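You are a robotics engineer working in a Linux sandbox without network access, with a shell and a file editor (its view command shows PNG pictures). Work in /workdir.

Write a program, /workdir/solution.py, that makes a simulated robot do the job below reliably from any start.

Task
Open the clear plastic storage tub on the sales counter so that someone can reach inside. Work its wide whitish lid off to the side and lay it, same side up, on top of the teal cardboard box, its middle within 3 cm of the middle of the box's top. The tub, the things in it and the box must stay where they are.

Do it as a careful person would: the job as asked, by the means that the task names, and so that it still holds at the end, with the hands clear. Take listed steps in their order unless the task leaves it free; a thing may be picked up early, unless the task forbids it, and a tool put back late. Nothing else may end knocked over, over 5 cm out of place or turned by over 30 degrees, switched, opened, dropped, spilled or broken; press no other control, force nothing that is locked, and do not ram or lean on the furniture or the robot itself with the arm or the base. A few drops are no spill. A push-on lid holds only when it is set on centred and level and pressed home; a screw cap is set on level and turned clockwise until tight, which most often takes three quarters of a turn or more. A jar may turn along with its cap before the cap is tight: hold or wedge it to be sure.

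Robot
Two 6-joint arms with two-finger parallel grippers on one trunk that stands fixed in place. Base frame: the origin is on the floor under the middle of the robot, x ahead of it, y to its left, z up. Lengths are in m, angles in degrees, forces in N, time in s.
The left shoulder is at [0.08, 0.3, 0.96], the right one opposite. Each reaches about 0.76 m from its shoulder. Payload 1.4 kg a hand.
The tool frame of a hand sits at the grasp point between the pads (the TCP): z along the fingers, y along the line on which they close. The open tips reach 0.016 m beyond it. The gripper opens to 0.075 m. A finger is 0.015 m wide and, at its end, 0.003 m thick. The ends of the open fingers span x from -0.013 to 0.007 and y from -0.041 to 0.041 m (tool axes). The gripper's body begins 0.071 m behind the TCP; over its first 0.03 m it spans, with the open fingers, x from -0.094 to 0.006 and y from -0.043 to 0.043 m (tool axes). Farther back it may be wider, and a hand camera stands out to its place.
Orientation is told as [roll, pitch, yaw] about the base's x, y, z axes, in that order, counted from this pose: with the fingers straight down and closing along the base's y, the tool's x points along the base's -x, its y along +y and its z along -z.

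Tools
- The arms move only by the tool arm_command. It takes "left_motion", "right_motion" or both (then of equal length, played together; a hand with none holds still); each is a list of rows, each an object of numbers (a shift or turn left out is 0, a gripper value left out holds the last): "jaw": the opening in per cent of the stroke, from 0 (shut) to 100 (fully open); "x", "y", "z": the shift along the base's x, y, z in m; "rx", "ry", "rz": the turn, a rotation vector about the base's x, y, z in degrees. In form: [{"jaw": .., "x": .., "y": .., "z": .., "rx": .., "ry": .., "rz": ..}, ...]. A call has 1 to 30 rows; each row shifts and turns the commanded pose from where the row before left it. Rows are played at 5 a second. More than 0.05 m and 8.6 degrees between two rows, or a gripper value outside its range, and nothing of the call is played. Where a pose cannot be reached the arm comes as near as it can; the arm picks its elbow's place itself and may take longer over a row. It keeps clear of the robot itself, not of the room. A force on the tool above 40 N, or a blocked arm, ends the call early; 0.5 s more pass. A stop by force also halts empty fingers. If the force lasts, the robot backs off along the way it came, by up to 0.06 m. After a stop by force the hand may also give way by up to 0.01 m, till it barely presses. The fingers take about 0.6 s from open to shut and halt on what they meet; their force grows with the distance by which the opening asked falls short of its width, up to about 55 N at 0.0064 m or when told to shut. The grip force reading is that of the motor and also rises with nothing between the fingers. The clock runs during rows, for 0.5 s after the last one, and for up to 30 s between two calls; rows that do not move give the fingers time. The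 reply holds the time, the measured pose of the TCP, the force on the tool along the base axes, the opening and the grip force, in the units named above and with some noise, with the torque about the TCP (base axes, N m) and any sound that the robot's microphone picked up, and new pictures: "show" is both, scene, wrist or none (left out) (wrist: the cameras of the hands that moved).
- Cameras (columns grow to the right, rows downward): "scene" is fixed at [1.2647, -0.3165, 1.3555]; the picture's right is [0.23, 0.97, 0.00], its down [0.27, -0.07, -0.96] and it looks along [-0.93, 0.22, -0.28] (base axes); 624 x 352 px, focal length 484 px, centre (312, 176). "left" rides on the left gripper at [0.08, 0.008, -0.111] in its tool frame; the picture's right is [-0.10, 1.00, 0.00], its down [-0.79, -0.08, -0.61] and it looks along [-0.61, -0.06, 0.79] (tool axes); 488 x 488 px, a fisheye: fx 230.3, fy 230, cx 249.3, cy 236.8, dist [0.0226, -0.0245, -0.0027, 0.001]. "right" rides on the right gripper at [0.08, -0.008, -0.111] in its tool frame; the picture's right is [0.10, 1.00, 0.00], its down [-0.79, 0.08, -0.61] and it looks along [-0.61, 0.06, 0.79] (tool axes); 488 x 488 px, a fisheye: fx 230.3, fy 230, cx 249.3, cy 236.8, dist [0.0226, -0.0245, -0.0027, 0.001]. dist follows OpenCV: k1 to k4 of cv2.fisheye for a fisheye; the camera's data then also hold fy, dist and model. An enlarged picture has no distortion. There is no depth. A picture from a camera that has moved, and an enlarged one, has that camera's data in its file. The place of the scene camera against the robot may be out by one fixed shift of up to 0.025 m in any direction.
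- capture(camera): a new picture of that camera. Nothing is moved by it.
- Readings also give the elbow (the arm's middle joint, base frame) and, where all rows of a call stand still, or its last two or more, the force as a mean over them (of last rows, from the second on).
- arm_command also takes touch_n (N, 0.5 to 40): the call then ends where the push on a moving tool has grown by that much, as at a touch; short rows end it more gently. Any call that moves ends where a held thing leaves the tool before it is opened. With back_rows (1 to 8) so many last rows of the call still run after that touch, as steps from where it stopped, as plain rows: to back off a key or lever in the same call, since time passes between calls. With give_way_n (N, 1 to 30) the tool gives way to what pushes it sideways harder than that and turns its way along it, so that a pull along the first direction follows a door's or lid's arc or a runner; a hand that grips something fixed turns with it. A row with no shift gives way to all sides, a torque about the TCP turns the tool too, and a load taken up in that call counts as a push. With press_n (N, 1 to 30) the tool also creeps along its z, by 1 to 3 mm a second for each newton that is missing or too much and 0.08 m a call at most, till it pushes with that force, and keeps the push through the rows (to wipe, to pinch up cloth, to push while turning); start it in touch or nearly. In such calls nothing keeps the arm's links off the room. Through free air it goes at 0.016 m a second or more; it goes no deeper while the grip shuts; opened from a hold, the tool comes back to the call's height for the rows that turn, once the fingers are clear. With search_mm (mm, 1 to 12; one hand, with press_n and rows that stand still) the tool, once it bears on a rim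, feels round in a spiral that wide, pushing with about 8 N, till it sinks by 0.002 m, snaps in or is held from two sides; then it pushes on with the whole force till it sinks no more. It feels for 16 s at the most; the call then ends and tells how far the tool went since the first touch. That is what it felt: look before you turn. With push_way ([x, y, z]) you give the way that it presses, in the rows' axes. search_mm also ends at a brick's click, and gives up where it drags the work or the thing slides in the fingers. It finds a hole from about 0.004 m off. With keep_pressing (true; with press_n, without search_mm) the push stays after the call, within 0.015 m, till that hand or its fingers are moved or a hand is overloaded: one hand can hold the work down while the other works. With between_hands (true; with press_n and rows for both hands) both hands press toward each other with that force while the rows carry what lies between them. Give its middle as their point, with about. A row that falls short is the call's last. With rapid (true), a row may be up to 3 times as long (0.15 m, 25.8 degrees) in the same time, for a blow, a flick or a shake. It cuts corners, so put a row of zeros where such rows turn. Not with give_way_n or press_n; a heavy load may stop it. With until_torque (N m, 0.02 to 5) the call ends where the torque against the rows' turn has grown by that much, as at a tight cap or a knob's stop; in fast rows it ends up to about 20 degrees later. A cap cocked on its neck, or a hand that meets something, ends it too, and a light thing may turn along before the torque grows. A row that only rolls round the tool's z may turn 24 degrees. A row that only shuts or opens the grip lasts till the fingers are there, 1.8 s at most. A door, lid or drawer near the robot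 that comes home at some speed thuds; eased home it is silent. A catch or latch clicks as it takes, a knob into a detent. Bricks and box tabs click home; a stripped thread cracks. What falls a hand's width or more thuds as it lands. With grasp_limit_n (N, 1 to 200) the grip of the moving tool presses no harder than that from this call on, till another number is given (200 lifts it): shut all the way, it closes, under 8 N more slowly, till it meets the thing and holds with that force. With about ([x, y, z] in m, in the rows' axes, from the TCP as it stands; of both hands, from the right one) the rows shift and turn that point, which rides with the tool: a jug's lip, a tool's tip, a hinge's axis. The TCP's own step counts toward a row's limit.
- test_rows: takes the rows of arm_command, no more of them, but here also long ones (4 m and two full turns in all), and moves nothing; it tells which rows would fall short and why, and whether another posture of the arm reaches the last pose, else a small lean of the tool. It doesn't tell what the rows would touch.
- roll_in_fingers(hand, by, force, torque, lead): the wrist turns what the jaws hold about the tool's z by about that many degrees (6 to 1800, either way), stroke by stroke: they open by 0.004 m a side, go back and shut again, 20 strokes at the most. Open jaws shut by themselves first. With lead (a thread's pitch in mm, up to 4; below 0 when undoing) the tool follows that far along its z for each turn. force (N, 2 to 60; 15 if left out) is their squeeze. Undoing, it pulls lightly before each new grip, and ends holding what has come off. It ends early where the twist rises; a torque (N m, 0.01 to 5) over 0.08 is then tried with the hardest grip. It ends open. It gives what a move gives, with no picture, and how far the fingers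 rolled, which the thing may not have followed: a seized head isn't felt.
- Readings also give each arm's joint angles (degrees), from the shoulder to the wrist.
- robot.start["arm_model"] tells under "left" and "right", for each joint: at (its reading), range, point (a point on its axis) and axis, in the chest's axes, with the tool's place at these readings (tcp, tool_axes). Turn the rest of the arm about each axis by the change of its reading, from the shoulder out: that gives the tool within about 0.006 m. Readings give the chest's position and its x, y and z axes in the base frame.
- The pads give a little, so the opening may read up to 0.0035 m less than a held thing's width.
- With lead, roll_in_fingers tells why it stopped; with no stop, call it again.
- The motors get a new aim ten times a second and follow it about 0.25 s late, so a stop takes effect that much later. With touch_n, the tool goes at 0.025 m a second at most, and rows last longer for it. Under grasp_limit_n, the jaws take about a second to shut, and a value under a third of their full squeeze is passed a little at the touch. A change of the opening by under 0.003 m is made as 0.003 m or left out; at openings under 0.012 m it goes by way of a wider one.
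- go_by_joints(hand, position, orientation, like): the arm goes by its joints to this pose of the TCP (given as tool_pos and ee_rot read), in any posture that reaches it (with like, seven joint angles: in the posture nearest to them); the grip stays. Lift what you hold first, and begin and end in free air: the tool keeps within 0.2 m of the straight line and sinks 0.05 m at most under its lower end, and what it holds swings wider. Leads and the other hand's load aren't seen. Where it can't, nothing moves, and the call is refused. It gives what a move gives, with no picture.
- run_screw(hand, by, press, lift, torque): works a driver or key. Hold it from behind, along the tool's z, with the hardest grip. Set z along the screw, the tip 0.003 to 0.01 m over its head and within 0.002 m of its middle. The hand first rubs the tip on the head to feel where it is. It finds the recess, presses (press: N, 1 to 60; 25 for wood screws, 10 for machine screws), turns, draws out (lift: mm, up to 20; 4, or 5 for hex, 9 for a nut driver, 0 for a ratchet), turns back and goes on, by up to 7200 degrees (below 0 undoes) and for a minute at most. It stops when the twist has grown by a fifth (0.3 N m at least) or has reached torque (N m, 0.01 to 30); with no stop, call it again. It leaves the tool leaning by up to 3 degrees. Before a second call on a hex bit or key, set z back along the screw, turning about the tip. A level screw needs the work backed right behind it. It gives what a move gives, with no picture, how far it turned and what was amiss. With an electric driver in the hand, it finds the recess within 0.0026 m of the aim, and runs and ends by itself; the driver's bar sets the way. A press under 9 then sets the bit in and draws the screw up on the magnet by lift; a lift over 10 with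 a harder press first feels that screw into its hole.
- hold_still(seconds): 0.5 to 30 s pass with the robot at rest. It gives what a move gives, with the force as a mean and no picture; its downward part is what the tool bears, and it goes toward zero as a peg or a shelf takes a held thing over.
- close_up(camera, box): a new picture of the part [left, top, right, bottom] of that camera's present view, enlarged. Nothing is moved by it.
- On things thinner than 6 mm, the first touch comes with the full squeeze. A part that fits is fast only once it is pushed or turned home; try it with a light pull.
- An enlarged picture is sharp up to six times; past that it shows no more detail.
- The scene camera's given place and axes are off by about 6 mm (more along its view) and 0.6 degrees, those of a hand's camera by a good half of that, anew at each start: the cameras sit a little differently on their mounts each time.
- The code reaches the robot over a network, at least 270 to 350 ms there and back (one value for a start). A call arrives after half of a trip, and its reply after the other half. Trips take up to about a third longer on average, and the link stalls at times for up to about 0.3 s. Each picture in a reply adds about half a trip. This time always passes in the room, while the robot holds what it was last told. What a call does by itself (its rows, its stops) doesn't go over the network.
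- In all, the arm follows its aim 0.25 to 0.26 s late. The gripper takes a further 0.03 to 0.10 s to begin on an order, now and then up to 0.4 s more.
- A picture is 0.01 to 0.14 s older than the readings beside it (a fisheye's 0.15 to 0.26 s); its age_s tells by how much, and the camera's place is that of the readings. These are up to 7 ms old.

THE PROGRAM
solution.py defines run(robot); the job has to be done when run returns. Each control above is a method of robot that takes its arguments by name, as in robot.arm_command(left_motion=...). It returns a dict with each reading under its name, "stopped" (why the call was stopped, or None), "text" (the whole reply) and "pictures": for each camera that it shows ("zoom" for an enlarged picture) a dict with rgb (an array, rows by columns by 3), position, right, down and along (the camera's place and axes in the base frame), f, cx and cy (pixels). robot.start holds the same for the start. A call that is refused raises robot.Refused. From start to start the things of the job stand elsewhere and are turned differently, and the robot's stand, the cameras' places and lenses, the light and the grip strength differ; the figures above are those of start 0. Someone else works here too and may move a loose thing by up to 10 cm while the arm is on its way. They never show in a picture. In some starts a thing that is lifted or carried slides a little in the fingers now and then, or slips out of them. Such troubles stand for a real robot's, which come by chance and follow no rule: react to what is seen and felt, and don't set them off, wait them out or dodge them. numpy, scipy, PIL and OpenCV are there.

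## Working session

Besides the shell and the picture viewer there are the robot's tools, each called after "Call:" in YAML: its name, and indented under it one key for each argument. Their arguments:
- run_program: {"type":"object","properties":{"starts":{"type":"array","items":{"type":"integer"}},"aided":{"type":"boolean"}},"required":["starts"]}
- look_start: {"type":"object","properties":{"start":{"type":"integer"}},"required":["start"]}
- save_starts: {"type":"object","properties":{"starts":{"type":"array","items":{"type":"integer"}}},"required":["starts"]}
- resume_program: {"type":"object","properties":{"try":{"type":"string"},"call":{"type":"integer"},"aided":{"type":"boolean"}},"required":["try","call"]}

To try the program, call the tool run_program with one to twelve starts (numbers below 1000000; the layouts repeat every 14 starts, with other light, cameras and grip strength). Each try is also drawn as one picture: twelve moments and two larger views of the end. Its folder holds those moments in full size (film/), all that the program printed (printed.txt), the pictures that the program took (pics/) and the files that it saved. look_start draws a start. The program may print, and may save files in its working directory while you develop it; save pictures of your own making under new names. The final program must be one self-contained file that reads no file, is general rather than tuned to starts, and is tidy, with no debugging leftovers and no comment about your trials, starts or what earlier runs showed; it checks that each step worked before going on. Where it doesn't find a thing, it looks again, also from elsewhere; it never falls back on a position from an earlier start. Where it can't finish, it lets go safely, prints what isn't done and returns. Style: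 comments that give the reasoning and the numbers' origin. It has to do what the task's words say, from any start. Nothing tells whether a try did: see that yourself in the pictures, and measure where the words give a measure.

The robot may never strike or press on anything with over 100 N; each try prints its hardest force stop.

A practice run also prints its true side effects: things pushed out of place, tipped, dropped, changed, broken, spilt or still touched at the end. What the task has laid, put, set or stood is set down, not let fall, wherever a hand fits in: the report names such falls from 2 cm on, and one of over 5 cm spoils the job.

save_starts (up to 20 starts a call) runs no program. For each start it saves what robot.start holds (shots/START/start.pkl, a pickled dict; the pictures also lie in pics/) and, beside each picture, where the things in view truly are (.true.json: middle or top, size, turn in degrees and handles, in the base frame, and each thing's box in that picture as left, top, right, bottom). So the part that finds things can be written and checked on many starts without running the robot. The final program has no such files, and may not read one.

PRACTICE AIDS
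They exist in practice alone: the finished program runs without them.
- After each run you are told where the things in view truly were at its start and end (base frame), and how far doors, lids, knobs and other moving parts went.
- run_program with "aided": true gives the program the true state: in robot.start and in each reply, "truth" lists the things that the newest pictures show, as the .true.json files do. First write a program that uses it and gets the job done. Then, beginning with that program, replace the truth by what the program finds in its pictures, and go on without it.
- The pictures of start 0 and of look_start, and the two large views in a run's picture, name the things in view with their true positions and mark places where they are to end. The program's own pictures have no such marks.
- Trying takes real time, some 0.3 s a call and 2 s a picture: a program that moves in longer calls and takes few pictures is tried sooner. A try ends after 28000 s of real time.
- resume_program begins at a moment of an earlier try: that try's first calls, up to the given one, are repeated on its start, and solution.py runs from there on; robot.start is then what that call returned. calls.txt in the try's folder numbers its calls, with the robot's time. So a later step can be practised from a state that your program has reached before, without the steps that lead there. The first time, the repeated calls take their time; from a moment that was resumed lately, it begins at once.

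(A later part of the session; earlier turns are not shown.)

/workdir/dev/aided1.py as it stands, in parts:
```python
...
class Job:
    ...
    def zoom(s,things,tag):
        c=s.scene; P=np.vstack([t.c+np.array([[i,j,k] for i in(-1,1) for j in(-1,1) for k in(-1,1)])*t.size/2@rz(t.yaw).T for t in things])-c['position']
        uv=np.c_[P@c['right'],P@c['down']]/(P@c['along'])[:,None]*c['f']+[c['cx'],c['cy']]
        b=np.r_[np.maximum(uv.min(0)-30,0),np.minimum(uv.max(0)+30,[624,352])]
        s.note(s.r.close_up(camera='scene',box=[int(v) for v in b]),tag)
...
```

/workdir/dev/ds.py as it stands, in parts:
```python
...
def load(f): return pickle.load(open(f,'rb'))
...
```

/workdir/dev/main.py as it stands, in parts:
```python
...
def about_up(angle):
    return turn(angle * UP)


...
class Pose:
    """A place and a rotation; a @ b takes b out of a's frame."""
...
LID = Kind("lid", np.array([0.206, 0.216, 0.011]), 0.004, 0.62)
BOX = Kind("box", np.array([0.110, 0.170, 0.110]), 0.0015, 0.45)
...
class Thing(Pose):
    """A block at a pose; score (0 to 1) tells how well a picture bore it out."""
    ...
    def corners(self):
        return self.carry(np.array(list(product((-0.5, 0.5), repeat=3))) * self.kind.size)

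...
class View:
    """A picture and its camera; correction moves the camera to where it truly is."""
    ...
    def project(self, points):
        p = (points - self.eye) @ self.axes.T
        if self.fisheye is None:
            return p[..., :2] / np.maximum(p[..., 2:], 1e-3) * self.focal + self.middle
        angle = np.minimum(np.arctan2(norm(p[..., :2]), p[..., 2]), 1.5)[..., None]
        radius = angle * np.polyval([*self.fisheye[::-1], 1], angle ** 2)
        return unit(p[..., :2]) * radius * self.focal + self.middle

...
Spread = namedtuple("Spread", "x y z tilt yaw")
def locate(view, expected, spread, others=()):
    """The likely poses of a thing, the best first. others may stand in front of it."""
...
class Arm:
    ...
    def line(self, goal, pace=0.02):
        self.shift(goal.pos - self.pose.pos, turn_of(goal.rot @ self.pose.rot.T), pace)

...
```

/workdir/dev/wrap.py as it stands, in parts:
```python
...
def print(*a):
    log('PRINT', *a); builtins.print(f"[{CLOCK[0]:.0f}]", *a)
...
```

Call:
run_program:
  starts: [2002,2003,2004,2005,2006,2007,2008,2009,2010,2011,2012,2013]

```text
start 2002: the program ran to its end; ended at 107 s after 65 calls; force stops 0; side effects: none; picture: runs/022_start2002/film.png
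truly, at the start (base frame, m): storage tub lid middle [0.55, 0.15, 1.035], turned -90.0 degrees; quiz game box middle [0.584, -0.079, 0.975], turned 30.0 degrees; clear storage tub middle [0.55, 0.15, 0.975], turned -90.0 degrees; calculator middle [0.56, 0.41, 0.93], turned -85.0 degrees; bandana middle [0.481, -0.691, 0.92], its own corners [[0.336, -0.544, 0.921], [0.333, -0.825, 0.921], [0.617, -0.833, 0.921], [0.62, -0.551, 0.921]], 100% lying open; till cash drawer middle [0.345, 0.7, 0.956], slid to 0.0 (shut 0.0, open 0.3)
truly, at the end (base frame, m): storage tub lid middle [0.577, -0.082, 1.035], turned -90.0 degrees; quiz game box middle [0.584, -0.079, 0.975], turned 30.0 degrees; wooden block middle [0.533, 0.188, 0.979], turned -92.0 degrees; wooden block middle [0.531, 0.157, 0.979], turned -92.0 degrees; calculator middle [0.56, 0.41, 0.93], turned -85.0 degrees; desk sign middle [0.592, 0.167, 0.988], turned -95.0 degrees; card stack middle [0.55, 0.17, 0.945], turned -90.0 degrees; bandana middle [0.481, -0.691, 0.92], its own corners [[0.336, -0.544, 0.921], [0.333, -0.825, 0.921], [0.617, -0.833, 0.921], [0.62, -0.551, 0.921]], 100% lying open; clear storage tub middle [0.55, 0.15, 0.975], turned -90.0 degrees
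truly, parts that move: till cash drawer slides from 0 (shut) to 300 (open) mm: 0 at the start, 0 to 0 on the way, 0 at the end
Done: the lid lies on the box, 1 mm from its middle.

start 2003: the program ran to its end; ended at 108 s after 65 calls; force stops 0; side effects: none; picture: runs/022_start2003/film.png
truly, at the start (base frame, m): storage tub lid middle [0.55, 0.15, 1.035], turned -90.0 degrees; quiz game box middle [0.571, -0.126, 0.975], turned -142.0 degrees; calculator middle [0.355, 0.41, 0.93], turned -85.0 degrees; clear storage tub middle [0.55, 0.15, 0.975], turned -90.0 degrees; bandana middle [0.481, -0.691, 0.92], its own corners [[0.336, -0.544, 0.921], [0.333, -0.825, 0.921], [0.617, -0.833, 0.921], [0.62, -0.551, 0.921]], 100% lying open; till cash drawer middle [0.345, 0.7, 0.956], slid to 0.0 (shut 0.0, open 0.3)
truly, at the end (base frame, m): storage tub lid middle [0.571, -0.128, 1.035], turned -96.0 degrees; quiz game box middle [0.571, -0.126, 0.975], turned -142.0 degrees; calculator middle [0.355, 0.41, 0.93], turned -85.0 degrees; wooden block middle [0.533, 0.188, 0.979], turned -92.0 degrees; wooden block middle [0.531, 0.157, 0.979], turned -92.0 degrees; desk sign middle [0.592, 0.167, 0.988], turned -95.0 degrees; card stack middle [0.55, 0.17, 0.945], turned -90.0 degrees; clear storage tub middle [0.55, 0.15, 0.975], turned -90.0 degrees; bandana middle [0.481, -0.691, 0.92], its own corners [[0.336, -0.544, 0.921], [0.333, -0.825, 0.921], [0.617, -0.833, 0.921], [0.62, -0.551, 0.921]], 100% lying open
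truly, parts that move: till cash drawer slides from 0 (shut) to 300 (open) mm: 0 at the start, 0 to 0 on the way, 0 at the end
Done: the lid lies on the box, 2 mm from its middle.

start 2004: the program ran to its end; ended at 122 s after 65 calls; force stops 0; side effects: none; picture: runs/022_start2004/film.png
truly, at the start (base frame, m): storage tub lid middle [0.6, 0.15, 1.035], turned -90.0 degrees; quiz game box middle [0.626, -0.285, 0.975], turned 99.0 degrees; calculator middle [0.527, 0.41, 0.93], turned -85.0 degrees; till void key middle [0.416, 0.581, 1.096], slid to -0.0 (shut 0.0, open 0.002); clear storage tub middle [0.6, 0.15, 0.975], turned -90.0 degrees; bandana middle [0.531, -0.691, 0.92], its own corners [[0.386, -0.544, 0.921], [0.383, -0.825, 0.921], [0.667, -0.833, 0.921], [0.67, -0.551, 0.921]], 100% lying open; till cash drawer middle [0.395, 0.7, 0.956], slid to 0.0 (shut 0.0, open 0.3)
truly, at the end (base frame, m): storage tub lid middle [0.63, -0.285, 1.035], turned -65.0 degrees; quiz game box middle [0.626, -0.285, 0.975], turned 99.0 degrees; calculator middle [0.527, 0.41, 0.93], turned -85.0 degrees; wooden block middle [0.583, 0.188, 0.979], turned -92.0 degrees; wooden block middle [0.581, 0.157, 0.979], turned -92.0 degrees; bandana middle [0.531, -0.691, 0.92], its own corners [[0.386, -0.544, 0.921], [0.383, -0.825, 0.921], [0.667, -0.833, 0.921], [0.67, -0.551, 0.921]], 100% lying open
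truly, parts that move: till void key slides from 0 (shut) to 2 (open) mm: -0 at the start, -0 to -0 on the way, -0 at the end; till cash drawer slides from 0 (shut) to 300 (open) mm: 0 at the start, 0 to 0 on the way, 0 at the end
Done: the lid lies on the box, 4 mm from its middle.

start 2005: the program ran to its end; ended at 113 s after 65 calls; force stops 0; side effects: none; picture: runs/022_start2005/film.png
truly, at the start (base frame, m): storage tub lid middle [0.55, 0.15, 1.035], turned -90.0 degrees; quiz game box middle [0.556, -0.137, 0.975], turned 93.0 degrees; calculator middle [0.49, 0.41, 0.93], turned -85.0 degrees; clear storage tub middle [0.55, 0.15, 0.975], turned -90.0 degrees; bandana middle [0.481, -0.691, 0.92], its own corners [[0.336, -0.544, 0.921], [0.333, -0.825, 0.921], [0.617, -0.833, 0.921], [0.62, -0.551, 0.921]], 100% lying open; till cash drawer middle [0.345, 0.7, 0.956], slid to 0.0 (shut 0.0, open 0.3)
truly, at the end (base frame, m): storage tub lid middle [0.554, -0.139, 1.035], turned -75.0 degrees; quiz game box middle [0.556, -0.137, 0.975], turned 93.0 degrees; calculator middle [0.49, 0.41, 0.93], turned -85.0 degrees; wooden block middle [0.533, 0.188, 0.979], turned -92.0 degrees; wooden block middle [0.531, 0.157, 0.979], turned -92.0 degrees; desk sign middle [0.592, 0.167, 0.988], turned -95.0 degrees; bandana middle [0.481, -0.691, 0.92], its own corners [[0.336, -0.544, 0.921], [0.333, -0.825, 0.921], [0.617, -0.833, 0.921], [0.62, -0.551, 0.921]], 100% lying open; card stack middle [0.55, 0.17, 0.945], turned -90.0 degrees; clear storage tub middle [0.55, 0.15, 0.975], turned -90.0 degrees
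truly, parts that move: till cash drawer slides from 0 (shut) to 300 (open) mm: 0 at the start, 0 to 0 on the way, 0 at the end
Done: the lid lies on the box, 1 mm from its middle.

start 2006: the program ran to its end; ended at 107 s after 63 calls; force stops 0; side effects: none; picture: runs/022_start2006/film.png
truly, at the start (base frame, m): storage tub lid middle [0.6, 0.15, 1.035], turned -90.0 degrees; quiz game box middle [0.597, -0.272, 0.975], turned -139.0 degrees; calculator middle [0.5, 0.38, 0.93], turned -85.0 degrees; till void key middle [0.416, 0.581, 1.096], slid to -0.0 (shut 0.0, open 0.002); clear storage tub middle [0.6, 0.15, 0.975], turned -90.0 degrees; bandana middle [0.531, -0.691, 0.92], its own corners [[0.386, -0.544, 0.921], [0.383, -0.825, 0.921], [0.667, -0.833, 0.921], [0.67, -0.551, 0.921]], 100% lying open; till cash drawer middle [0.395, 0.7, 0.956], slid to 0.0 (shut 0.0, open 0.3)
truly, at the end (base frame, m): storage tub lid middle [0.597, -0.271, 1.035], turned -92.0 degrees; quiz game box middle [0.597, -0.272, 0.975], turned -139.0 degrees; calculator middle [0.5, 0.38, 0.93], turned -85.0 degrees; wooden block middle [0.583, 0.188, 0.979], turned -92.0 degrees; wooden block middle [0.582, 0.157, 0.979], turned -92.0 degrees; desk sign middle [0.642, 0.167, 0.988], turned -95.0 degrees; clear storage tub middle [0.6, 0.15, 0.975], turned -90.0 degrees; bandana middle [0.531, -0.691, 0.92], its own corners [[0.386, -0.544, 0.921], [0.383, -0.825, 0.921], [0.667, -0.833, 0.921], [0.67, -0.551, 0.921]], 100% lying open
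truly, parts that move: till void key slides from 0 (shut) to 2 (open) mm: -0 at the start, -0 to -0 on the way, -0 at the end; till cash drawer slides from 0 (shut) to 300 (open) mm: 0 at the start, 0 to 0 on the way, 0 at the end
Done: the lid lies on the box, 8 mm from its middle.

start 2007: the program ran to its end; ended at 114 s after 67 calls; force stops 0; side effects: none; picture: runs/022_start2007/film.png
truly, at the start (base frame, m): storage tub lid middle [0.6, 0.2, 1.035], turned -90.0 degrees; quiz game box middle [0.603, -0.039, 0.975], turned -165.0 degrees; calculator middle [0.539, 0.46, 0.93], turned -85.0 degrees; clear storage tub middle [0.6, 0.2, 0.975], turned -90.0 degrees; bandana middle [0.531, -0.641, 0.92], its own corners [[0.386, -0.494, 0.921], [0.383, -0.775, 0.921], [0.667, -0.783, 0.921], [0.67, -0.501, 0.921]], 100% lying open
truly, at the end (base frame, m): storage tub lid middle [0.602, -0.039, 1.035], turned -95.0 degrees; quiz game box middle [0.603, -0.039, 0.975], turned -165.0 degrees; wooden block middle [0.583, 0.238, 0.979], turned -92.0 degrees; calculator middle [0.539, 0.46, 0.93], turned -85.0 degrees; wooden block middle [0.582, 0.207, 0.979], turned -92.0 degrees; bandana middle [0.531, -0.641, 0.92], its own corners [[0.386, -0.494, 0.921], [0.383, -0.775, 0.921], [0.667, -0.783, 0.921], [0.67, -0.501, 0.921]], 100% lying open; desk sign middle [0.642, 0.217, 0.988], turned -95.0 degrees; clear storage tub middle [0.6, 0.2, 0.975], turned -90.0 degrees
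Done: the lid lies on the box, 2 mm from its middle.

start 2008: the program ran to its end; ended at 106 s after 65 calls; force stops 0; side effects: none; picture: runs/022_start2008/film.png
truly, at the start (base frame, m): storage tub lid middle [0.55, 0.25, 1.035], turned -90.0 degrees; quiz game box middle [0.609, -0.239, 0.975], turned 34.0 degrees; calculator middle [0.45, 0.439, 0.93], turned -85.0 degrees; clear storage tub middle [0.55, 0.25, 0.975], turned -90.0 degrees; bandana middle [0.481, -0.591, 0.92], its own corners [[0.336, -0.444, 0.921], [0.333, -0.725, 0.921], [0.617, -0.733, 0.921], [0.62, -0.451, 0.921]], 100% lying open
truly, at the end (base frame, m): storage tub lid middle [0.606, -0.239, 1.035], turned -94.0 degrees; quiz game box middle [0.609, -0.239, 0.975], turned 34.0 degrees; wooden block middle [0.533, 0.288, 0.979], turned -92.0 degrees; wooden block middle [0.531, 0.257, 0.979], turned -92.0 degrees; calculator middle [0.45, 0.439, 0.93], turned -85.0 degrees; bandana middle [0.481, -0.591, 0.92], its own corners [[0.336, -0.444, 0.921], [0.333, -0.725, 0.921], [0.617, -0.733, 0.921], [0.62, -0.451, 0.921]], 100% lying open; desk sign middle [0.592, 0.267, 0.988], turned -95.0 degrees; clear storage tub middle [0.55, 0.25, 0.975], turned -90.0 degrees; card stack middle [0.55, 0.27, 0.945], turned -90.0 degrees
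Done: the lid lies on the box, 1 mm from its middle.

start 2009: the program ran to its end; ended at 115 s after 68 calls; force stops 0; side effects: none; picture: runs/022_start2009/film.png
truly, at the start (base frame, m): storage tub lid middle [0.6, 0.15, 1.035], turned -90.0 degrees; quiz game box middle [0.517, -0.097, 0.975], turned 114.0 degrees; calculator middle [0.457, 0.41, 0.93], turned -85.0 degrees; till void key middle [0.416, 0.581, 1.096], slid to -0.0 (shut 0.0, open 0.002); clear storage tub middle [0.6, 0.15, 0.975], turned -90.0 degrees; bandana middle [0.531, -0.691, 0.92], its own corners [[0.386, -0.544, 0.921], [0.383, -0.825, 0.921], [0.667, -0.833, 0.921], [0.67, -0.551, 0.921]], 100% lying open; till cash drawer middle [0.395, 0.7, 0.956], slid to 0.0 (shut 0.0, open 0.3)
truly, at the end (base frame, m): storage tub lid middle [0.506, -0.091, 1.035], turned -101.0 degrees; quiz game box middle [0.517, -0.097, 0.975], turned 114.0 degrees; calculator middle [0.457, 0.41, 0.93], turned -85.0 degrees; wooden block middle [0.583, 0.188, 0.979], turned -92.0 degrees; wooden block middle [0.581, 0.157, 0.979], turned -92.0 degrees; desk sign middle [0.642, 0.167, 0.988], turned -95.0 degrees; bandana middle [0.531, -0.691, 0.92], its own corners [[0.386, -0.544, 0.921], [0.383, -0.825, 0.921], [0.667, -0.833, 0.921], [0.67, -0.551, 0.921]], 100% lying open; card stack middle [0.6, 0.17, 0.945], turned -90.0 degrees; clear storage tub middle [0.6, 0.15, 0.975], turned -90.0 degrees
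truly, parts that move: till void key slides from 0 (shut) to 2 (open) mm: -0 at the start, -0 to -0 on the way, -0 at the end; till cash drawer slides from 0 (shut) to 300 (open) mm: 0 at the start, 0 to 0 on the way, 0 at the end; till cash key slides from 0 (shut) to 2 (open) mm: -0 at the start, -0 to -0 on the way, -0 at the end
Done: the lid lies on the box, 6 mm from its middle.

start 2010: the program ran to its end; ended at 114 s after 65 calls; force stops 0; side effects: none; picture: runs/022_start2010/film.png
truly, at the start (base frame, m): storage tub lid middle [0.55, 0.15, 1.035], turned -90.0 degrees; quiz game box middle [0.567, -0.215, 0.975], turned -56.0 degrees; calculator middle [0.385, 0.41, 0.93], turned -85.0 degrees; clear storage tub middle [0.55, 0.15, 0.975], turned -90.0 degrees; bandana middle [0.481, -0.691, 0.92], its own corners [[0.336, -0.544, 0.921], [0.333, -0.825, 0.921], [0.617, -0.833, 0.921], [0.62, -0.551, 0.921]], 100% lying open; till cash drawer middle [0.345, 0.7, 0.956], slid to 0.0 (shut 0.0, open 0.3)
truly, at the end (base frame, m): storage tub lid middle [0.568, -0.215, 1.035], turned -100.0 degrees; quiz game box middle [0.567, -0.215, 0.975], turned -56.0 degrees; calculator middle [0.385, 0.41, 0.93], turned -85.0 degrees; wooden block middle [0.533, 0.188, 0.979], turned -92.0 degrees; wooden block middle [0.531, 0.157, 0.979], turned -92.0 degrees; desk sign middle [0.592, 0.167, 0.988], turned -95.0 degrees; card stack middle [0.55, 0.17, 0.945], turned -90.0 degrees; clear storage tub middle [0.55, 0.15, 0.975], turned -90.0 degrees; bandana middle [0.481, -0.691, 0.92], its own corners [[0.336, -0.544, 0.921], [0.333, -0.825, 0.921], [0.617, -0.833, 0.921], [0.62, -0.551, 0.921]], 100% lying open
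truly, parts that move: till cash drawer slides from 0 (shut) to 300 (open) mm: 0 at the start, 0 to 0 on the way, 0 at the end
Done: the lid lies on the box, 2 mm from its middle.

start 2011: the program ran to its end; ended at 114 s after 69 calls; force stops 0; side effects: none; picture: runs/022_start2011/film.png
truly, at the start (base frame, m): storage tub lid middle [0.55, 0.15, 1.035], turned -90.0 degrees; quiz game box middle [0.537, -0.113, 0.975], turned 43.0 degrees; calculator middle [0.45, 0.366, 0.93], turned -85.0 degrees; clear storage tub middle [0.55, 0.15, 0.975], turned -90.0 degrees; bandana middle [0.481, -0.691, 0.92], its own corners [[0.336, -0.544, 0.921], [0.333, -0.825, 0.921], [0.617, -0.833, 0.921], [0.62, -0.551, 0.921]], 100% lying open; till cash drawer middle [0.345, 0.7, 0.956], slid to 0.0 (shut 0.0, open 0.3)
truly, at the end (base frame, m): storage tub lid middle [0.54, -0.114, 1.035], turned -98.0 degrees; quiz game box middle [0.537, -0.113, 0.975], turned 43.0 degrees; calculator middle [0.45, 0.366, 0.93], turned -85.0 degrees; wooden block middle [0.533, 0.188, 0.979], turned -92.0 degrees; desk sign middle [0.592, 0.167, 0.988], turned -95.0 degrees; bandana middle [0.481, -0.691, 0.92], its own corners [[0.336, -0.544, 0.921], [0.333, -0.825, 0.921], [0.617, -0.833, 0.921], [0.62, -0.551, 0.921]], 100% lying open; clear storage tub middle [0.55, 0.15, 0.975], turned -90.0 degrees
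truly, parts that move: till cash drawer slides from 0 (shut) to 300 (open) mm: 0 at the start, 0 to 0 on the way, 0 at the end; till cash key slides from 0 (shut) to 2 (open) mm: -0 at the start, -0 to -0 on the way, -0 at the end; till void key slides from 0 (shut) to 2 (open) mm: -0 at the start, -0 to -0 on the way, -0 at the end
Done: the lid lies on the box, 4 mm from its middle.

start 2012: the program ran to its end; ended at 107 s after 65 calls; force stops 0; side effects: none; picture: runs/022_start2012/film.png
truly, at the start (base frame, m): storage tub lid middle [0.55, 0.15, 1.035], turned -90.0 degrees; quiz game box middle [0.569, -0.18, 0.975], turned 51.0 degrees; calculator middle [0.377, 0.41, 0.93], turned -85.0 degrees; clear storage tub middle [0.55, 0.15, 0.975], turned -90.0 degrees; bandana middle [0.481, -0.691, 0.92], its own corners [[0.336, -0.544, 0.921], [0.333, -0.825, 0.921], [0.617, -0.833, 0.921], [0.62, -0.551, 0.921]], 100% lying open; till cash drawer middle [0.345, 0.7, 0.956], slid to 0.0 (shut 0.0, open 0.3)
truly, at the end (base frame, m): storage tub lid middle [0.57, -0.176, 1.035], turned -90.0 degrees; quiz game box middle [0.569, -0.18, 0.975], turned 51.0 degrees; calculator middle [0.377, 0.41, 0.93], turned -85.0 degrees; wooden block middle [0.533, 0.188, 0.979], turned -92.0 degrees; desk sign middle [0.592, 0.167, 0.988], turned -95.0 degrees; clear storage tub middle [0.55, 0.15, 0.975], turned -90.0 degrees; bandana middle [0.481, -0.691, 0.92], its own corners [[0.336, -0.544, 0.921], [0.333, -0.825, 0.921], [0.617, -0.833, 0.921], [0.62, -0.551, 0.921]], 100% lying open
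truly, parts that move: till cash drawer slides from 0 (shut) to 300 (open) mm: 0 at the start, 0 to 0 on the way, 0 at the end; till cash key slides from 0 (shut) to 2 (open) mm: -0 at the start, -0 to -0 on the way, -0 at the end; till void key slides from 0 (shut) to 2 (open) mm: -0 at the start, -0 to -0 on the way, -0 at the end; till five key slides from 0 (shut) to 2 (open) mm: -0 at the start, -0 to -0 on the way, -0 at the end
Done: the lid lies on the box, 2 mm from its middle.

start 2013: the program ran to its end; ended at 105 s after 63 calls; force stops 0; side effects: none; picture: runs/022_start2013/film.png
truly, at the start (base frame, m): storage tub lid middle [0.55, 0.15, 1.035], turned -90.0 degrees; quiz game box middle [0.445, -0.103, 0.975], turned -93.0 degrees; calculator middle [0.39, 0.41, 0.93], turned -85.0 degrees; clear storage tub middle [0.55, 0.15, 0.975], turned -90.0 degrees; bandana middle [0.481, -0.691, 0.92], its own corners [[0.336, -0.544, 0.921], [0.333, -0.825, 0.921], [0.617, -0.833, 0.921], [0.62, -0.551, 0.921]], 100% lying open; till cash drawer middle [0.345, 0.7, 0.956], slid to 0.0 (shut 0.0, open 0.3)
truly, at the end (base frame, m): storage tub lid middle [0.439, -0.109, 1.035], turned -70.0 degrees; quiz game box middle [0.445, -0.103, 0.975], turned -93.0 degrees; calculator middle [0.39, 0.41, 0.93], turned -85.0 degrees; wooden block middle [0.533, 0.188, 0.979], turned -92.0 degrees; wooden block middle [0.531, 0.157, 0.979], turned -92.0 degrees; desk sign middle [0.592, 0.167, 0.988], turned -95.0 degrees; card stack middle [0.55, 0.17, 0.945], turned -90.0 degrees; clear storage tub middle [0.55, 0.15, 0.975], turned -90.0 degrees; bandana middle [0.481, -0.691, 0.92], its own corners [[0.336, -0.544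, 0.921], [0.333, -0.825, 0.921], [0.617, -0.833, 0.921], [0.62, -0.551, 0.921]], 100% lying open
truly, parts that move: till cash drawer slides from 0 (shut) to 300 (open) mm: 0 at the start, 0 to 0 on the way, 0 at the end
Done: the lid lies on the box, 6 mm from its middle.
```

Call:
run_program:
  starts: [2014,2015,31415,48271,77777,123456,250001,333331,500009,654321,808080,999983]

```text
start 2014: the program ran to its end; ended at 107 s after 64 calls; force stops 0; side effects: none; picture: runs/023_start2014/film.png
truly, at the start (base frame, m): storage tub lid middle [0.55, 0.2, 1.035], turned -90.0 degrees; quiz game box middle [0.587, -0.07, 0.975], turned 161.0 degrees; calculator middle [0.372, 0.46, 0.93], turned -85.0 degrees; clear storage tub middle [0.55, 0.2, 0.975], turned -90.0 degrees; bandana middle [0.481, -0.641, 0.92], its own corners [[0.336, -0.494, 0.921], [0.333, -0.775, 0.921], [0.617, -0.783, 0.921], [0.62, -0.501, 0.921]], 100% lying open
truly, at the end (base frame, m): storage tub lid middle [0.586, -0.076, 1.035], turned -119.0 degrees; quiz game box middle [0.587, -0.07, 0.975], turned 161.0 degrees; wooden block middle [0.533, 0.238, 0.979], turned -92.0 degrees; calculator middle [0.372, 0.46, 0.93], turned -85.0 degrees; wooden block middle [0.531, 0.207, 0.979], turned -92.0 degrees; desk sign middle [0.592, 0.217, 0.988], turned -95.0 degrees; bandana middle [0.481, -0.641, 0.92], its own corners [[0.336, -0.494, 0.921], [0.333, -0.775, 0.921], [0.617, -0.783, 0.921], [0.62, -0.501, 0.921]], 100% lying open; clear storage tub middle [0.55, 0.2, 0.975], turned -90.0 degrees; card stack middle [0.55, 0.22, 0.945], turned -90.0 degrees; note block middle [0.55, 0.135, 0.949], turned -90.0 degrees
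Done: the lid lies on the box, 5 mm from its middle.

start 2015: the program ran to its end; ended at 113 s after 66 calls; force stops 0; side effects: none; picture: runs/023_start2015/film.png
truly, at the start (base frame, m): storage tub lid middle [0.55, 0.2, 1.035], turned -90.0 degrees; quiz game box middle [0.608, -0.109, 0.975], turned 83.0 degrees; calculator middle [0.386, 0.46, 0.93], turned -85.0 degrees; clear storage tub middle [0.55, 0.2, 0.975], turned -90.0 degrees; bandana middle [0.481, -0.641, 0.92], its own corners [[0.336, -0.494, 0.921], [0.333, -0.775, 0.921], [0.617, -0.783, 0.921], [0.62, -0.501, 0.921]], 100% lying open
truly, at the end (base frame, m): storage tub lid middle [0.605, -0.109, 1.035], turned -84.0 degrees; quiz game box middle [0.608, -0.109, 0.975], turned 82.0 degrees; calculator middle [0.386, 0.46, 0.93], turned -85.0 degrees; wooden block middle [0.533, 0.238, 0.979], turned -92.0 degrees; wooden block middle [0.531, 0.207, 0.979], turned -92.0 degrees; bandana middle [0.481, -0.641, 0.92], its own corners [[0.336, -0.494, 0.921], [0.333, -0.775, 0.921], [0.617, -0.783, 0.921], [0.62, -0.501, 0.921]], 100% lying open; desk sign middle [0.592, 0.217, 0.988], turned -95.0 degrees; clear storage tub middle [0.55, 0.2, 0.975], turned -90.0 degrees; card stack middle [0.55, 0.22, 0.945], turned -90.0 degrees; note block middle [0.55, 0.135, 0.949], turned -90.0 degrees
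Done: the lid lies on the box, 0 mm from its middle.

start 31415: the program ran to its end; ended at 112 s after 64 calls; force stops 0; side effects: none; picture: runs/023_start31415/film.png
truly, at the start (base frame, m): storage tub lid middle [0.55, 0.2, 1.035], turned -90.0 degrees; quiz game box middle [0.608, -0.109, 0.975], turned 83.0 degrees; calculator middle [0.386, 0.46, 0.93], turned -85.0 degrees; clear storage tub middle [0.55, 0.2, 0.975], turned -90.0 degrees; bandana middle [0.481, -0.641, 0.92], its own corners [[0.336, -0.494, 0.921], [0.333, -0.775, 0.921], [0.617, -0.783, 0.921], [0.62, -0.501, 0.921]], 100% lying open
truly, at the end (base frame, m): storage tub lid middle [0.592, -0.108, 1.035], turned -84.0 degrees; quiz game box middle [0.608, -0.109, 0.975], turned 82.0 degrees; calculator middle [0.386, 0.46, 0.93], turned -85.0 degrees; wooden block middle [0.533, 0.238, 0.979], turned -92.0 degrees; wooden block middle [0.531, 0.207, 0.979], turned -92.0 degrees; bandana middle [0.481, -0.641, 0.92], its own corners [[0.336, -0.494, 0.921], [0.333, -0.775, 0.921], [0.617, -0.783, 0.921], [0.62, -0.501, 0.921]], 100% lying open; desk sign middle [0.592, 0.217, 0.988], turned -95.0 degrees; clear storage tub middle [0.55, 0.2, 0.975], turned -90.0 degrees; card stack middle [0.55, 0.22, 0.945], turned -90.0 degrees
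Done: the lid lies on the box, 1 mm from its middle.

start 48271: the program ran to its end; ended at 108 s after 65 calls; force stops 0; side effects: none; picture: runs/023_start48271/film.png
truly, at the start (base frame, m): storage tub lid middle [0.55, 0.2, 1.035], turned -90.0 degrees; quiz game box middle [0.608, -0.109, 0.975], turned 83.0 degrees; calculator middle [0.386, 0.46, 0.93], turned -85.0 degrees; clear storage tub middle [0.55, 0.2, 0.975], turned -90.0 degrees; bandana middle [0.481, -0.641, 0.92], its own corners [[0.336, -0.494, 0.921], [0.333, -0.775, 0.921], [0.617, -0.783, 0.921], [0.62, -0.501, 0.921]], 100% lying open
truly, at the end (base frame, m): storage tub lid middle [0.616, -0.106, 1.035], turned -74.0 degrees; quiz game box middle [0.608, -0.109, 0.975], turned 83.0 degrees; calculator middle [0.386, 0.46, 0.93], turned -85.0 degrees; wooden block middle [0.533, 0.238, 0.979], turned -92.0 degrees; wooden block middle [0.531, 0.207, 0.979], turned -92.0 degrees; bandana middle [0.481, -0.641, 0.92], its own corners [[0.336, -0.494, 0.921], [0.333, -0.775, 0.921], [0.617, -0.783, 0.921], [0.62, -0.501, 0.921]], 100% lying open; desk sign middle [0.592, 0.217, 0.988], turned -95.0 degrees; clear storage tub middle [0.55, 0.2, 0.975], turned -90.0 degrees; card stack middle [0.55, 0.22, 0.945], turned -90.0 degrees; note block middle [0.55, 0.135, 0.949], turned -90.0 degrees
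Done: the lid lies on the box, 10 mm from its middle.

start 77777: the program ran to its end; ended at 116 s after 66 calls; force stops 0; side effects: none; picture: runs/023_start77777/film.png
truly, at the start (base frame, m): storage tub lid middle [0.6, 0.15, 1.035], turned -90.0 degrees; quiz game box middle [0.517, -0.097, 0.975], turned 114.0 degrees; calculator middle [0.457, 0.41, 0.93], turned -85.0 degrees; till void key middle [0.416, 0.581, 1.096], slid to -0.0 (shut 0.0, open 0.002); clear storage tub middle [0.6, 0.15, 0.975], turned -90.0 degrees; bandana middle [0.531, -0.691, 0.92], its own corners [[0.386, -0.544, 0.921], [0.383, -0.825, 0.921], [0.667, -0.833, 0.921], [0.67, -0.551, 0.921]], 100% lying open; till cash drawer middle [0.395, 0.7, 0.956], slid to 0.0 (shut 0.0, open 0.3)
truly, at the end (base frame, m): storage tub lid middle [0.51, -0.094, 1.035], turned -101.0 degrees; quiz game box middle [0.517, -0.097, 0.975], turned 114.0 degrees; calculator middle [0.457, 0.41, 0.93], turned -85.0 degrees; wooden block middle [0.583, 0.188, 0.979], turned -92.0 degrees; wooden block middle [0.581, 0.157, 0.979], turned -92.0 degrees; desk sign middle [0.642, 0.167, 0.988], turned -95.0 degrees; bandana middle [0.531, -0.691, 0.92], its own corners [[0.386, -0.544, 0.921], [0.383, -0.825, 0.921], [0.667, -0.833, 0.921], [0.67, -0.551, 0.921]], 100% lying open; card stack middle [0.6, 0.17, 0.945], turned -90.0 degrees; clear storage tub middle [0.6, 0.15, 0.975], turned -90.0 degrees
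truly, parts that move: till void key slides from 0 (shut) to 2 (open) mm: -0 at the start, -0 to -0 on the way, -0 at the end; till cash drawer slides from 0 (shut) to 300 (open) mm: 0 at the start, 0 to 0 on the way, 0 at the end
Done: the lid lies on the box, 6 mm from its middle.

start 123456: the program ran to its end; ended at 116 s after 65 calls; force stops 0; side effects: none; picture: runs/023_start123456/film.png
truly, at the start (base frame, m): storage tub lid middle [0.6, 0.15, 1.035], turned -90.0 degrees; quiz game box middle [0.597, -0.272, 0.975], turned -139.0 degrees; calculator middle [0.5, 0.38, 0.93], turned -85.0 degrees; clear storage tub middle [0.6, 0.15, 0.975], turned -90.0 degrees; bandana middle [0.531, -0.691, 0.92], its own corners [[0.386, -0.544, 0.921], [0.383, -0.825, 0.921], [0.667, -0.833, 0.921], [0.67, -0.551, 0.921]], 100% lying open; till cash drawer middle [0.395, 0.7, 0.956], slid to 0.0 (shut 0.0, open 0.3)
truly, at the end (base frame, m): storage tub lid middle [0.597, -0.271, 1.035], turned -95.0 degrees; quiz game box middle [0.597, -0.272, 0.975], turned -139.0 degrees; calculator middle [0.5, 0.38, 0.93], turned -85.0 degrees; wooden block middle [0.583, 0.188, 0.979], turned -92.0 degrees; wooden block middle [0.581, 0.157, 0.979], turned -92.0 degrees; desk sign middle [0.642, 0.167, 0.988], turned -95.0 degrees; clear storage tub middle [0.6, 0.15, 0.975], turned -90.0 degrees; bandana middle [0.531, -0.691, 0.92], its own corners [[0.386, -0.544, 0.921], [0.383, -0.825, 0.921], [0.667, -0.833, 0.921], [0.67, -0.551, 0.921]], 100% lying open
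truly, parts that move: till cash drawer slides from 0 (shut) to 300 (open) mm: 0 at the start, 0 to 0 on the way, 0 at the end; till void key slides from 0 (shut) to 2 (open) mm: -0 at the start, -0 to -0 on the way, -0 at the end; till cash key slides from 0 (shut) to 2 (open) mm: -0 at the start, -0 to -0 on the way, -0 at the end; till five key slides from 0 (shut) to 2 (open) mm: -0 at the start, -0 to -0 on the way, -0 at the end; till one key slides from 0 (shut) to 2 (open) mm: -0 at the start, -0 to -0 on the way, -0 at the end
Done: the lid lies on the box, 0 mm from its middle.

start 250001: the program ran to its end; ended at 112 s after 65 calls; force stops 0; side effects: none; picture: runs/023_start250001/film.png
truly, at the start (base frame, m): storage tub lid middle [0.55, 0.15, 1.035], turned -90.0 degrees; quiz game box middle [0.556, -0.137, 0.975], turned 93.0 degrees; calculator middle [0.49, 0.41, 0.93], turned -85.0 degrees; clear storage tub middle [0.55, 0.15, 0.975], turned -90.0 degrees; bandana middle [0.481, -0.691, 0.92], its own corners [[0.336, -0.544, 0.921], [0.333, -0.825, 0.921], [0.617, -0.833, 0.921], [0.62, -0.551, 0.921]], 100% lying open; till cash drawer middle [0.345, 0.7, 0.956], slid to 0.0 (shut 0.0, open 0.3)
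truly, at the end (base frame, m): storage tub lid middle [0.552, -0.136, 1.035], turned -75.0 degrees; quiz game box middle [0.556, -0.137, 0.975], turned 93.0 degrees; calculator middle [0.49, 0.41, 0.93], turned -85.0 degrees; wooden block middle [0.533, 0.188, 0.979], turned -92.0 degrees; wooden block middle [0.531, 0.157, 0.979], turned -92.0 degrees; desk sign middle [0.592, 0.167, 0.988], turned -95.0 degrees; bandana middle [0.481, -0.691, 0.92], its own corners [[0.336, -0.544, 0.921], [0.333, -0.825, 0.921], [0.617, -0.833, 0.921], [0.62, -0.551, 0.921]], 100% lying open; card stack middle [0.55, 0.17, 0.945], turned -90.0 degrees; clear storage tub middle [0.55, 0.15, 0.975], turned -90.0 degrees
truly, parts that move: till cash drawer slides from 0 (shut) to 300 (open) mm: 0 at the start, 0 to 0 on the way, 0 at the end
Done: the lid lies on the box, 1 mm from its middle.

start 333331: the program ran to its end; ended at 109 s after 65 calls; force stops 0; side effects: none; picture: runs/023_start333331/film.png
truly, at the start (base frame, m): storage tub lid middle [0.6, 0.2, 1.035], turned -90.0 degrees; quiz game box middle [0.603, -0.039, 0.975], turned -165.0 degrees; calculator middle [0.539, 0.46, 0.93], turned -85.0 degrees; clear storage tub middle [0.6, 0.2, 0.975], turned -90.0 degrees; bandana middle [0.531, -0.641, 0.92], its own corners [[0.386, -0.494, 0.921], [0.383, -0.775, 0.921], [0.667, -0.783, 0.921], [0.67, -0.501, 0.921]], 100% lying open
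truly, at the end (base frame, m): storage tub lid middle [0.601, -0.039, 1.035], turned -96.0 degrees; quiz game box middle [0.603, -0.039, 0.975], turned -165.0 degrees; wooden block middle [0.583, 0.238, 0.979], turned -92.0 degrees; calculator middle [0.539, 0.46, 0.93], turned -85.0 degrees; wooden block middle [0.581, 0.207, 0.979], turned -92.0 degrees; bandana middle [0.531, -0.641, 0.92], its own corners [[0.386, -0.494, 0.921], [0.383, -0.775, 0.921], [0.667, -0.783, 0.921], [0.67, -0.501, 0.921]], 100% lying open; desk sign middle [0.642, 0.217, 0.988], turned -95.0 degrees; clear storage tub middle [0.6, 0.2, 0.975], turned -90.0 degrees; card stack middle [0.6, 0.22, 0.945], turned -90.0 degrees
Done: the lid lies on the box, 2 mm from its middle.

start 500009: the program ran to its end; ended at 113 s after 68 calls; force stops 0; side effects: none; picture: runs/023_start500009/film.png
truly, at the start (base frame, m): storage tub lid middle [0.55, 0.2, 1.035], turned -90.0 degrees; quiz game box middle [0.608, -0.109, 0.975], turned 83.0 degrees; calculator middle [0.386, 0.46, 0.93], turned -85.0 degrees; clear storage tub middle [0.55, 0.2, 0.975], turned -90.0 degrees; bandana middle [0.481, -0.641, 0.92], its own corners [[0.336, -0.494, 0.921], [0.333, -0.775, 0.921], [0.617, -0.783, 0.921], [0.62, -0.501, 0.921]], 100% lying open
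truly, at the end (base frame, m): storage tub lid middle [0.605, -0.111, 1.035], turned -84.0 degrees; quiz game box middle [0.608, -0.109, 0.975], turned 83.0 degrees; calculator middle [0.386, 0.46, 0.93], turned -85.0 degrees; wooden block middle [0.533, 0.238, 0.979], turned -92.0 degrees; wooden block middle [0.531, 0.207, 0.979], turned -92.0 degrees; bandana middle [0.481, -0.641, 0.92], its own corners [[0.336, -0.494, 0.921], [0.333, -0.775, 0.921], [0.617, -0.783, 0.921], [0.62, -0.501, 0.921]], 100% lying open; desk sign middle [0.592, 0.217, 0.988], turned -95.0 degrees; clear storage tub middle [0.55, 0.2, 0.975], turned -90.0 degrees
Done: the lid lies on the box, 3 mm from its middle.

start 654321: the program ran to its end; ended at 115 s after 65 calls; force stops 0; side effects: none; picture: runs/023_start654321/film.png
truly, at the start (base frame, m): storage tub lid middle [0.55, 0.15, 1.035], turned -90.0 degrees; quiz game box middle [0.556, -0.137, 0.975], turned 93.0 degrees; calculator middle [0.49, 0.41, 0.93], turned -85.0 degrees; clear storage tub middle [0.55, 0.15, 0.975], turned -90.0 degrees; bandana middle [0.481, -0.691, 0.92], its own corners [[0.336, -0.544, 0.921], [0.333, -0.825, 0.921], [0.617, -0.833, 0.921], [0.62, -0.551, 0.921]], 100% lying open; till cash drawer middle [0.345, 0.7, 0.956], slid to 0.0 (shut 0.0, open 0.3)
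truly, at the end (base frame, m): storage tub lid middle [0.551, -0.14, 1.035], turned -74.0 degrees; quiz game box middle [0.556, -0.137, 0.975], turned 93.0 degrees; calculator middle [0.49, 0.41, 0.93], turned -85.0 degrees; wooden block middle [0.533, 0.188, 0.979], turned -92.0 degrees; wooden block middle [0.531, 0.157, 0.979], turned -92.0 degrees; desk sign middle [0.592, 0.167, 0.988], turned -95.0 degrees; bandana middle [0.481, -0.691, 0.92], its own corners [[0.336, -0.544, 0.921], [0.333, -0.825, 0.921], [0.617, -0.833, 0.921], [0.62, -0.551, 0.921]], 100% lying open; card stack middle [0.55, 0.17, 0.945], turned -90.0 degrees; clear storage tub middle [0.55, 0.15, 0.975], turned -90.0 degrees
truly, parts that move: till cash drawer slides from 0 (shut) to 300 (open) mm: 0 at the start, 0 to 0 on the way, 0 at the end
Done: the lid lies on the box, 2 mm from its middle.

start 808080: the program ran to its end; ended at 114 s after 67 calls; force stops 0; side effects: none; picture: runs/023_start808080/film.png
truly, at the start (base frame, m): storage tub lid middle [0.55, 0.15, 1.035], turned -90.0 degrees; quiz game box middle [0.584, -0.079, 0.975], turned 30.0 degrees; clear storage tub middle [0.55, 0.15, 0.975], turned -90.0 degrees; calculator middle [0.56, 0.41, 0.93], turned -85.0 degrees; bandana middle [0.481, -0.691, 0.92], its own corners [[0.336, -0.544, 0.921], [0.333, -0.825, 0.921], [0.617, -0.833, 0.921], [0.62, -0.551, 0.921]], 100% lying open; till cash drawer middle [0.345, 0.7, 0.956], slid to 0.0 (shut 0.0, open 0.3)
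truly, at the end (base frame, m): storage tub lid middle [0.583, -0.08, 1.035], turned -90.0 degrees; quiz game box middle [0.584, -0.079, 0.975], turned 30.0 degrees; wooden block middle [0.533, 0.188, 0.979], turned -92.0 degrees; wooden block middle [0.531, 0.157, 0.979], turned -92.0 degrees; calculator middle [0.56, 0.41, 0.93], turned -85.0 degrees; desk sign middle [0.592, 0.167, 0.988], turned -95.0 degrees; card stack middle [0.55, 0.17, 0.945], turned -90.0 degrees; bandana middle [0.481, -0.691, 0.92], its own corners [[0.336, -0.544, 0.921], [0.333, -0.825, 0.921], [0.617, -0.833, 0.921], [0.62, -0.551, 0.921]], 100% lying open; clear storage tub middle [0.55, 0.15, 0.975], turned -90.0 degrees
truly, parts that move: till cash drawer slides from 0 (shut) to 300 (open) mm: 0 at the start, 0 to 0 on the way, 0 at the end
Done: the lid lies on the box, 2 mm from its middle.

start 999983: the program ran to its end; ended at 113 s after 66 calls; force stops 0; side effects: none; picture: runs/023_start999983/film.png
truly, at the start (base frame, m): storage tub lid middle [0.6, 0.2, 1.035], turned -90.0 degrees; quiz game box middle [0.603, -0.039, 0.975], turned -165.0 degrees; calculator middle [0.539, 0.46, 0.93], turned -85.0 degrees; clear storage tub middle [0.6, 0.2, 0.975], turned -90.0 degrees; bandana middle [0.531, -0.641, 0.92], its own corners [[0.386, -0.494, 0.921], [0.383, -0.775, 0.921], [0.667, -0.783, 0.921], [0.67, -0.501, 0.921]], 100% lying open
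truly, at the end (base frame, m): storage tub lid middle [0.597, -0.04, 1.035], turned -89.0 degrees; quiz game box middle [0.603, -0.039, 0.975], turned -165.0 degrees; calculator middle [0.539, 0.46, 0.93], turned -85.0 degrees; bandana middle [0.531, -0.641, 0.92], its own corners [[0.386, -0.494, 0.921], [0.383, -0.775, 0.921], [0.667, -0.783, 0.921], [0.67, -0.501, 0.921]], 100% lying open; desk sign middle [0.642, 0.217, 0.988], turned -95.0 degrees; clear storage tub middle [0.6, 0.2, 0.975], turned -90.0 degrees
truly, parts that move: till cash key slides from 0 (shut) to 2 (open) mm: -0 at the start, -0 to -0 on the way, -0 at the end; till void key slides from 0 (shut) to 2 (open) mm: -0 at the start, -0 to -0 on the way, -0 at the end; till five key slides from 0 (shut) to 2 (open) mm: -0 at the start, -0 to -0 on the way, -0 at the end; till one key slides from 0 (shut) to 2 (open) mm: -0 at the start, -0 to -0 on the way, -0 at the end
Done: the lid lies on the box, 8 mm from its middle.
```

```bash
cd /workdir/dev; ls ../runs/023_start31415/pics | head -60 | tr '\n' ' '; cat ../runs/023_start31415/pics/$(ls ../runs/023_start31415/pics | grep json | sed -n 5p); cat ds.py
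```

```text
000_left.json 000_left.png 000_right.json 000_right.png 000_scene.json 000_scene.png 001_scene.json 001_scene.png 002_zoom.json 002_zoom.png 003_scene.json 003_scene.png 004_zoom.json 004_zoom.png 008_left.json 008_left.png 009_zoom.json 009_zoom.png 012_zoom.json 012_zoom.png 021_zoom.json 021_zoom.png 023_zoom.json 023_zoom.png 029_zoom.json 029_zoom.png 030_zoom.json 030_zoom.png 031_scene.json 031_scene.png 035_right.json 035_right.png 036_zoom.json 036_zoom.png 037_zoom.json 037_zoom.png 040_zoom.json 040_zoom.png 042_zoom.json 042_zoom.png 050_zoom.json 050_zoom.png 051_zoom.json 051_zoom.png 052_scene.json 052_scene.png 056_zoom.json 056_zoom.png 057_zoom.json 057_zoom.png 059_zoom.json 059_zoom.png 060_zoom.json 060_zoom.png 067_zoom.json 067_zoom.png 068_zoom.json 068_zoom.png 077_zoom.json 077_zoom.png {"position": [1.6468, -0.1793, 1.4593], "right": [0.0936, 0.9956, 0.0], "down": [0.2824, -0.0266, -0.9589], "along": [-0.9547, 0.0898, -0.2837], "f": 1279.8, "cx": 350.4, "cy": -5.3, "age_s": 0.118}import pickle,glob,numpy as np,cv2
from PIL import Image,ImageDraw
def runs(pat='00[78]*'): return sorted(glob.glob(f'/workdir/runs/{pat}/data.pkl'))
def load(f): return pickle.load(open(f,'rb'))
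def sheet(ims,out,cols,scale=1,labels=None):
    ims=[cv2.resize(i,None,fx=scale,fy=scale,interpolation=cv2.INTER_AREA) for i in ims]
    h=max(i.shape[0] for i in ims);w=max(i.shape[1] for i in ims)
    M=Image.new('RGB',(w*cols,h*((len(ims)+cols-1)//cols)))
    for k,i in enumerate(ims):
        M.paste(Image.fromarray(i),((k%cols)*w,(k//cols)*h))
        if labels: ImageDraw.Draw(M).text(((k%cols)*w+3,(k//cols)*h+3),str(labels[k]),fill=(255,255,0))
    M.save('/workdir/pics/'+out)
```

View /workdir/runs/023_start31415/film.png

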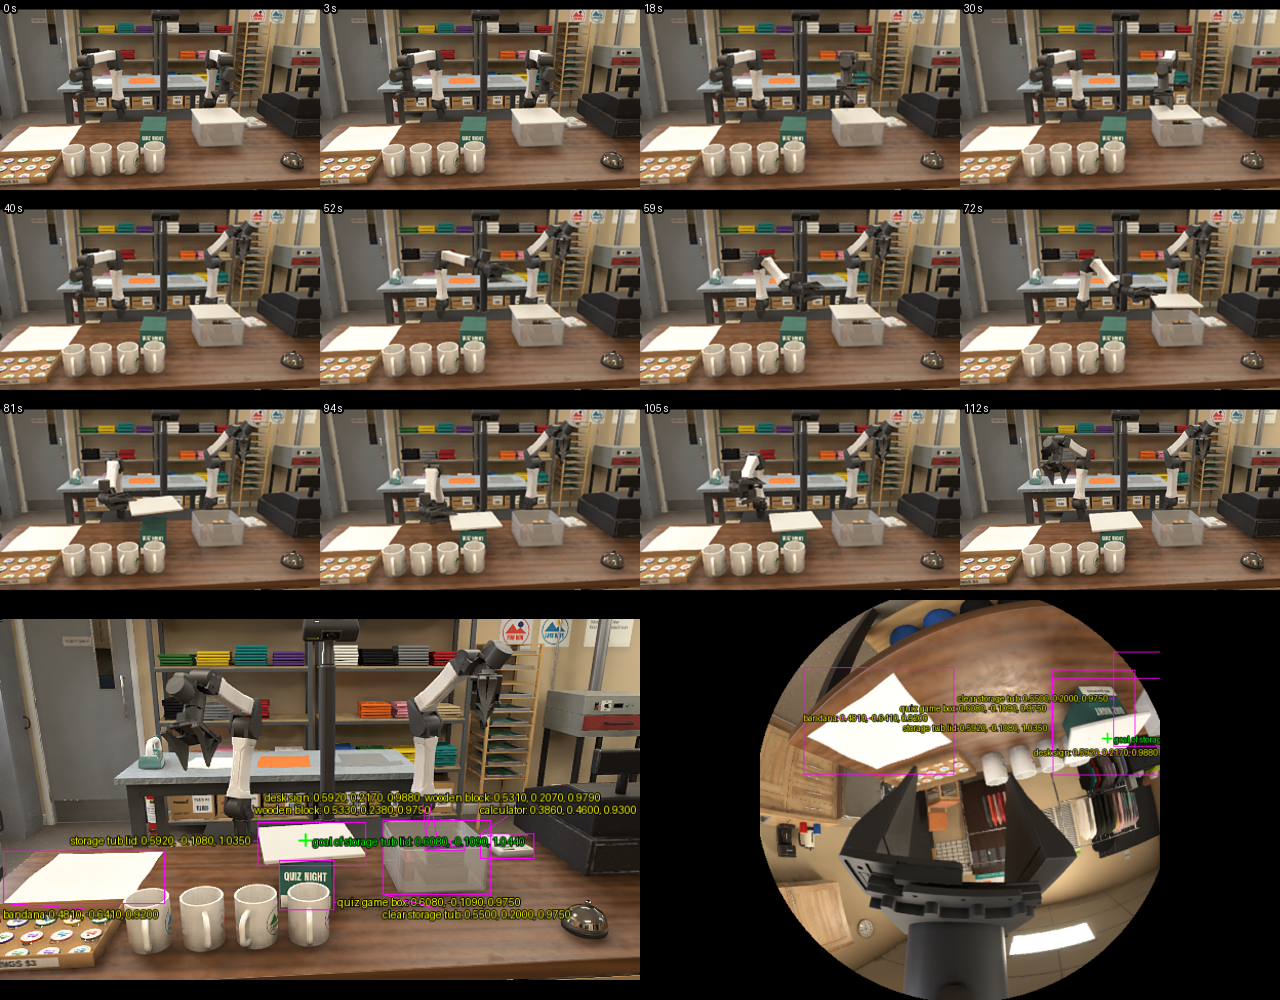

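```bash
cd /workdir/dev; cat > t20.py <<'E'
from main import *
import json,sys,glob
from PIL import Image, ImageDraw
np.set_printoptions(precision=1,suppress=True,linewidth=200)
d='/workdir/runs/023_start31415/pics/'
def pic(n):
    j=json.load(open(d+n+'.json')); j['rgb']=np.array(Image.open(d+n+'.png').convert('RGB')); return j
B=np.array([0.608,-0.109,0.975]); L0=np.array([0.55,0.2,1.0355]); L1=np.array([0.592,-0.108,1.0355])
names=sorted(x.split('/')[-1][:-5] for x in glob.glob(d+'*zoom.json')); print(names[-4:])
sp=Spread(0.014,0.014,0.014,0.6,4)
ims=[]
def show(n,t):
    v=View(pic(n)); im=Image.fromarray(pic(n)['rgb']); dr=ImageDraw.Draw(im); c=v.project(t.corners())
    for i in range(8):
        for j in (1,2,4):
            if not i&j: dr.line([tuple(c[i]),tuple(c[i|j])],fill=(255,0,0))
    ims.append(np.array(im))
for n in ('002_zoom','030_zoom','037_zoom'):
    for t in locate(View(pic(n)),Thing(BOX,Pose(B,about_up(83))),sp)[:1]: print(n,'box',(t.pos-B)*1000,round(t.yaw,1),round(t.score,2),round(t.tilt,1))
    if n=='002_zoom': show(n,t)
t=locate(View(pic('004_zoom')),Thing(LID,Pose(L0)),sp)[0]; print('lid0',(t.pos-L0)*1000,t.yaw,t.score)
for n in names[-2:-1]:
    t=locate(View(pic(n)),Thing(LID,Pose(L1,about_up(6))),sp)[0]; print(n,'lid1',(t.pos-L1)*1000,t.yaw,t.score); show(n,t)
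Image.fromarray(np.hstack(ims)).save('/workdir/pics/o31415.png')
E
OMP_NUM_THREADS=1 python3 t20.py
```

```text
['067_zoom', '068_zoom', '077_zoom', '078_zoom']
002_zoom box [-13.7   1.3   5.8] 81.8 0.73 0.3
030_zoom box [-13.5   1.2   5.8] 81.8 0.73 0.3
037_zoom box [-12.1   1.2   6.4] 81.9 0.73 0.3
lid0 [-1.9  1.   9.4] -0.6853874244750738 0.8908037424096286
077_zoom lid1 [ 3.4 -0.6 12.9] 5.124435836606644 0.9520017378129415
```

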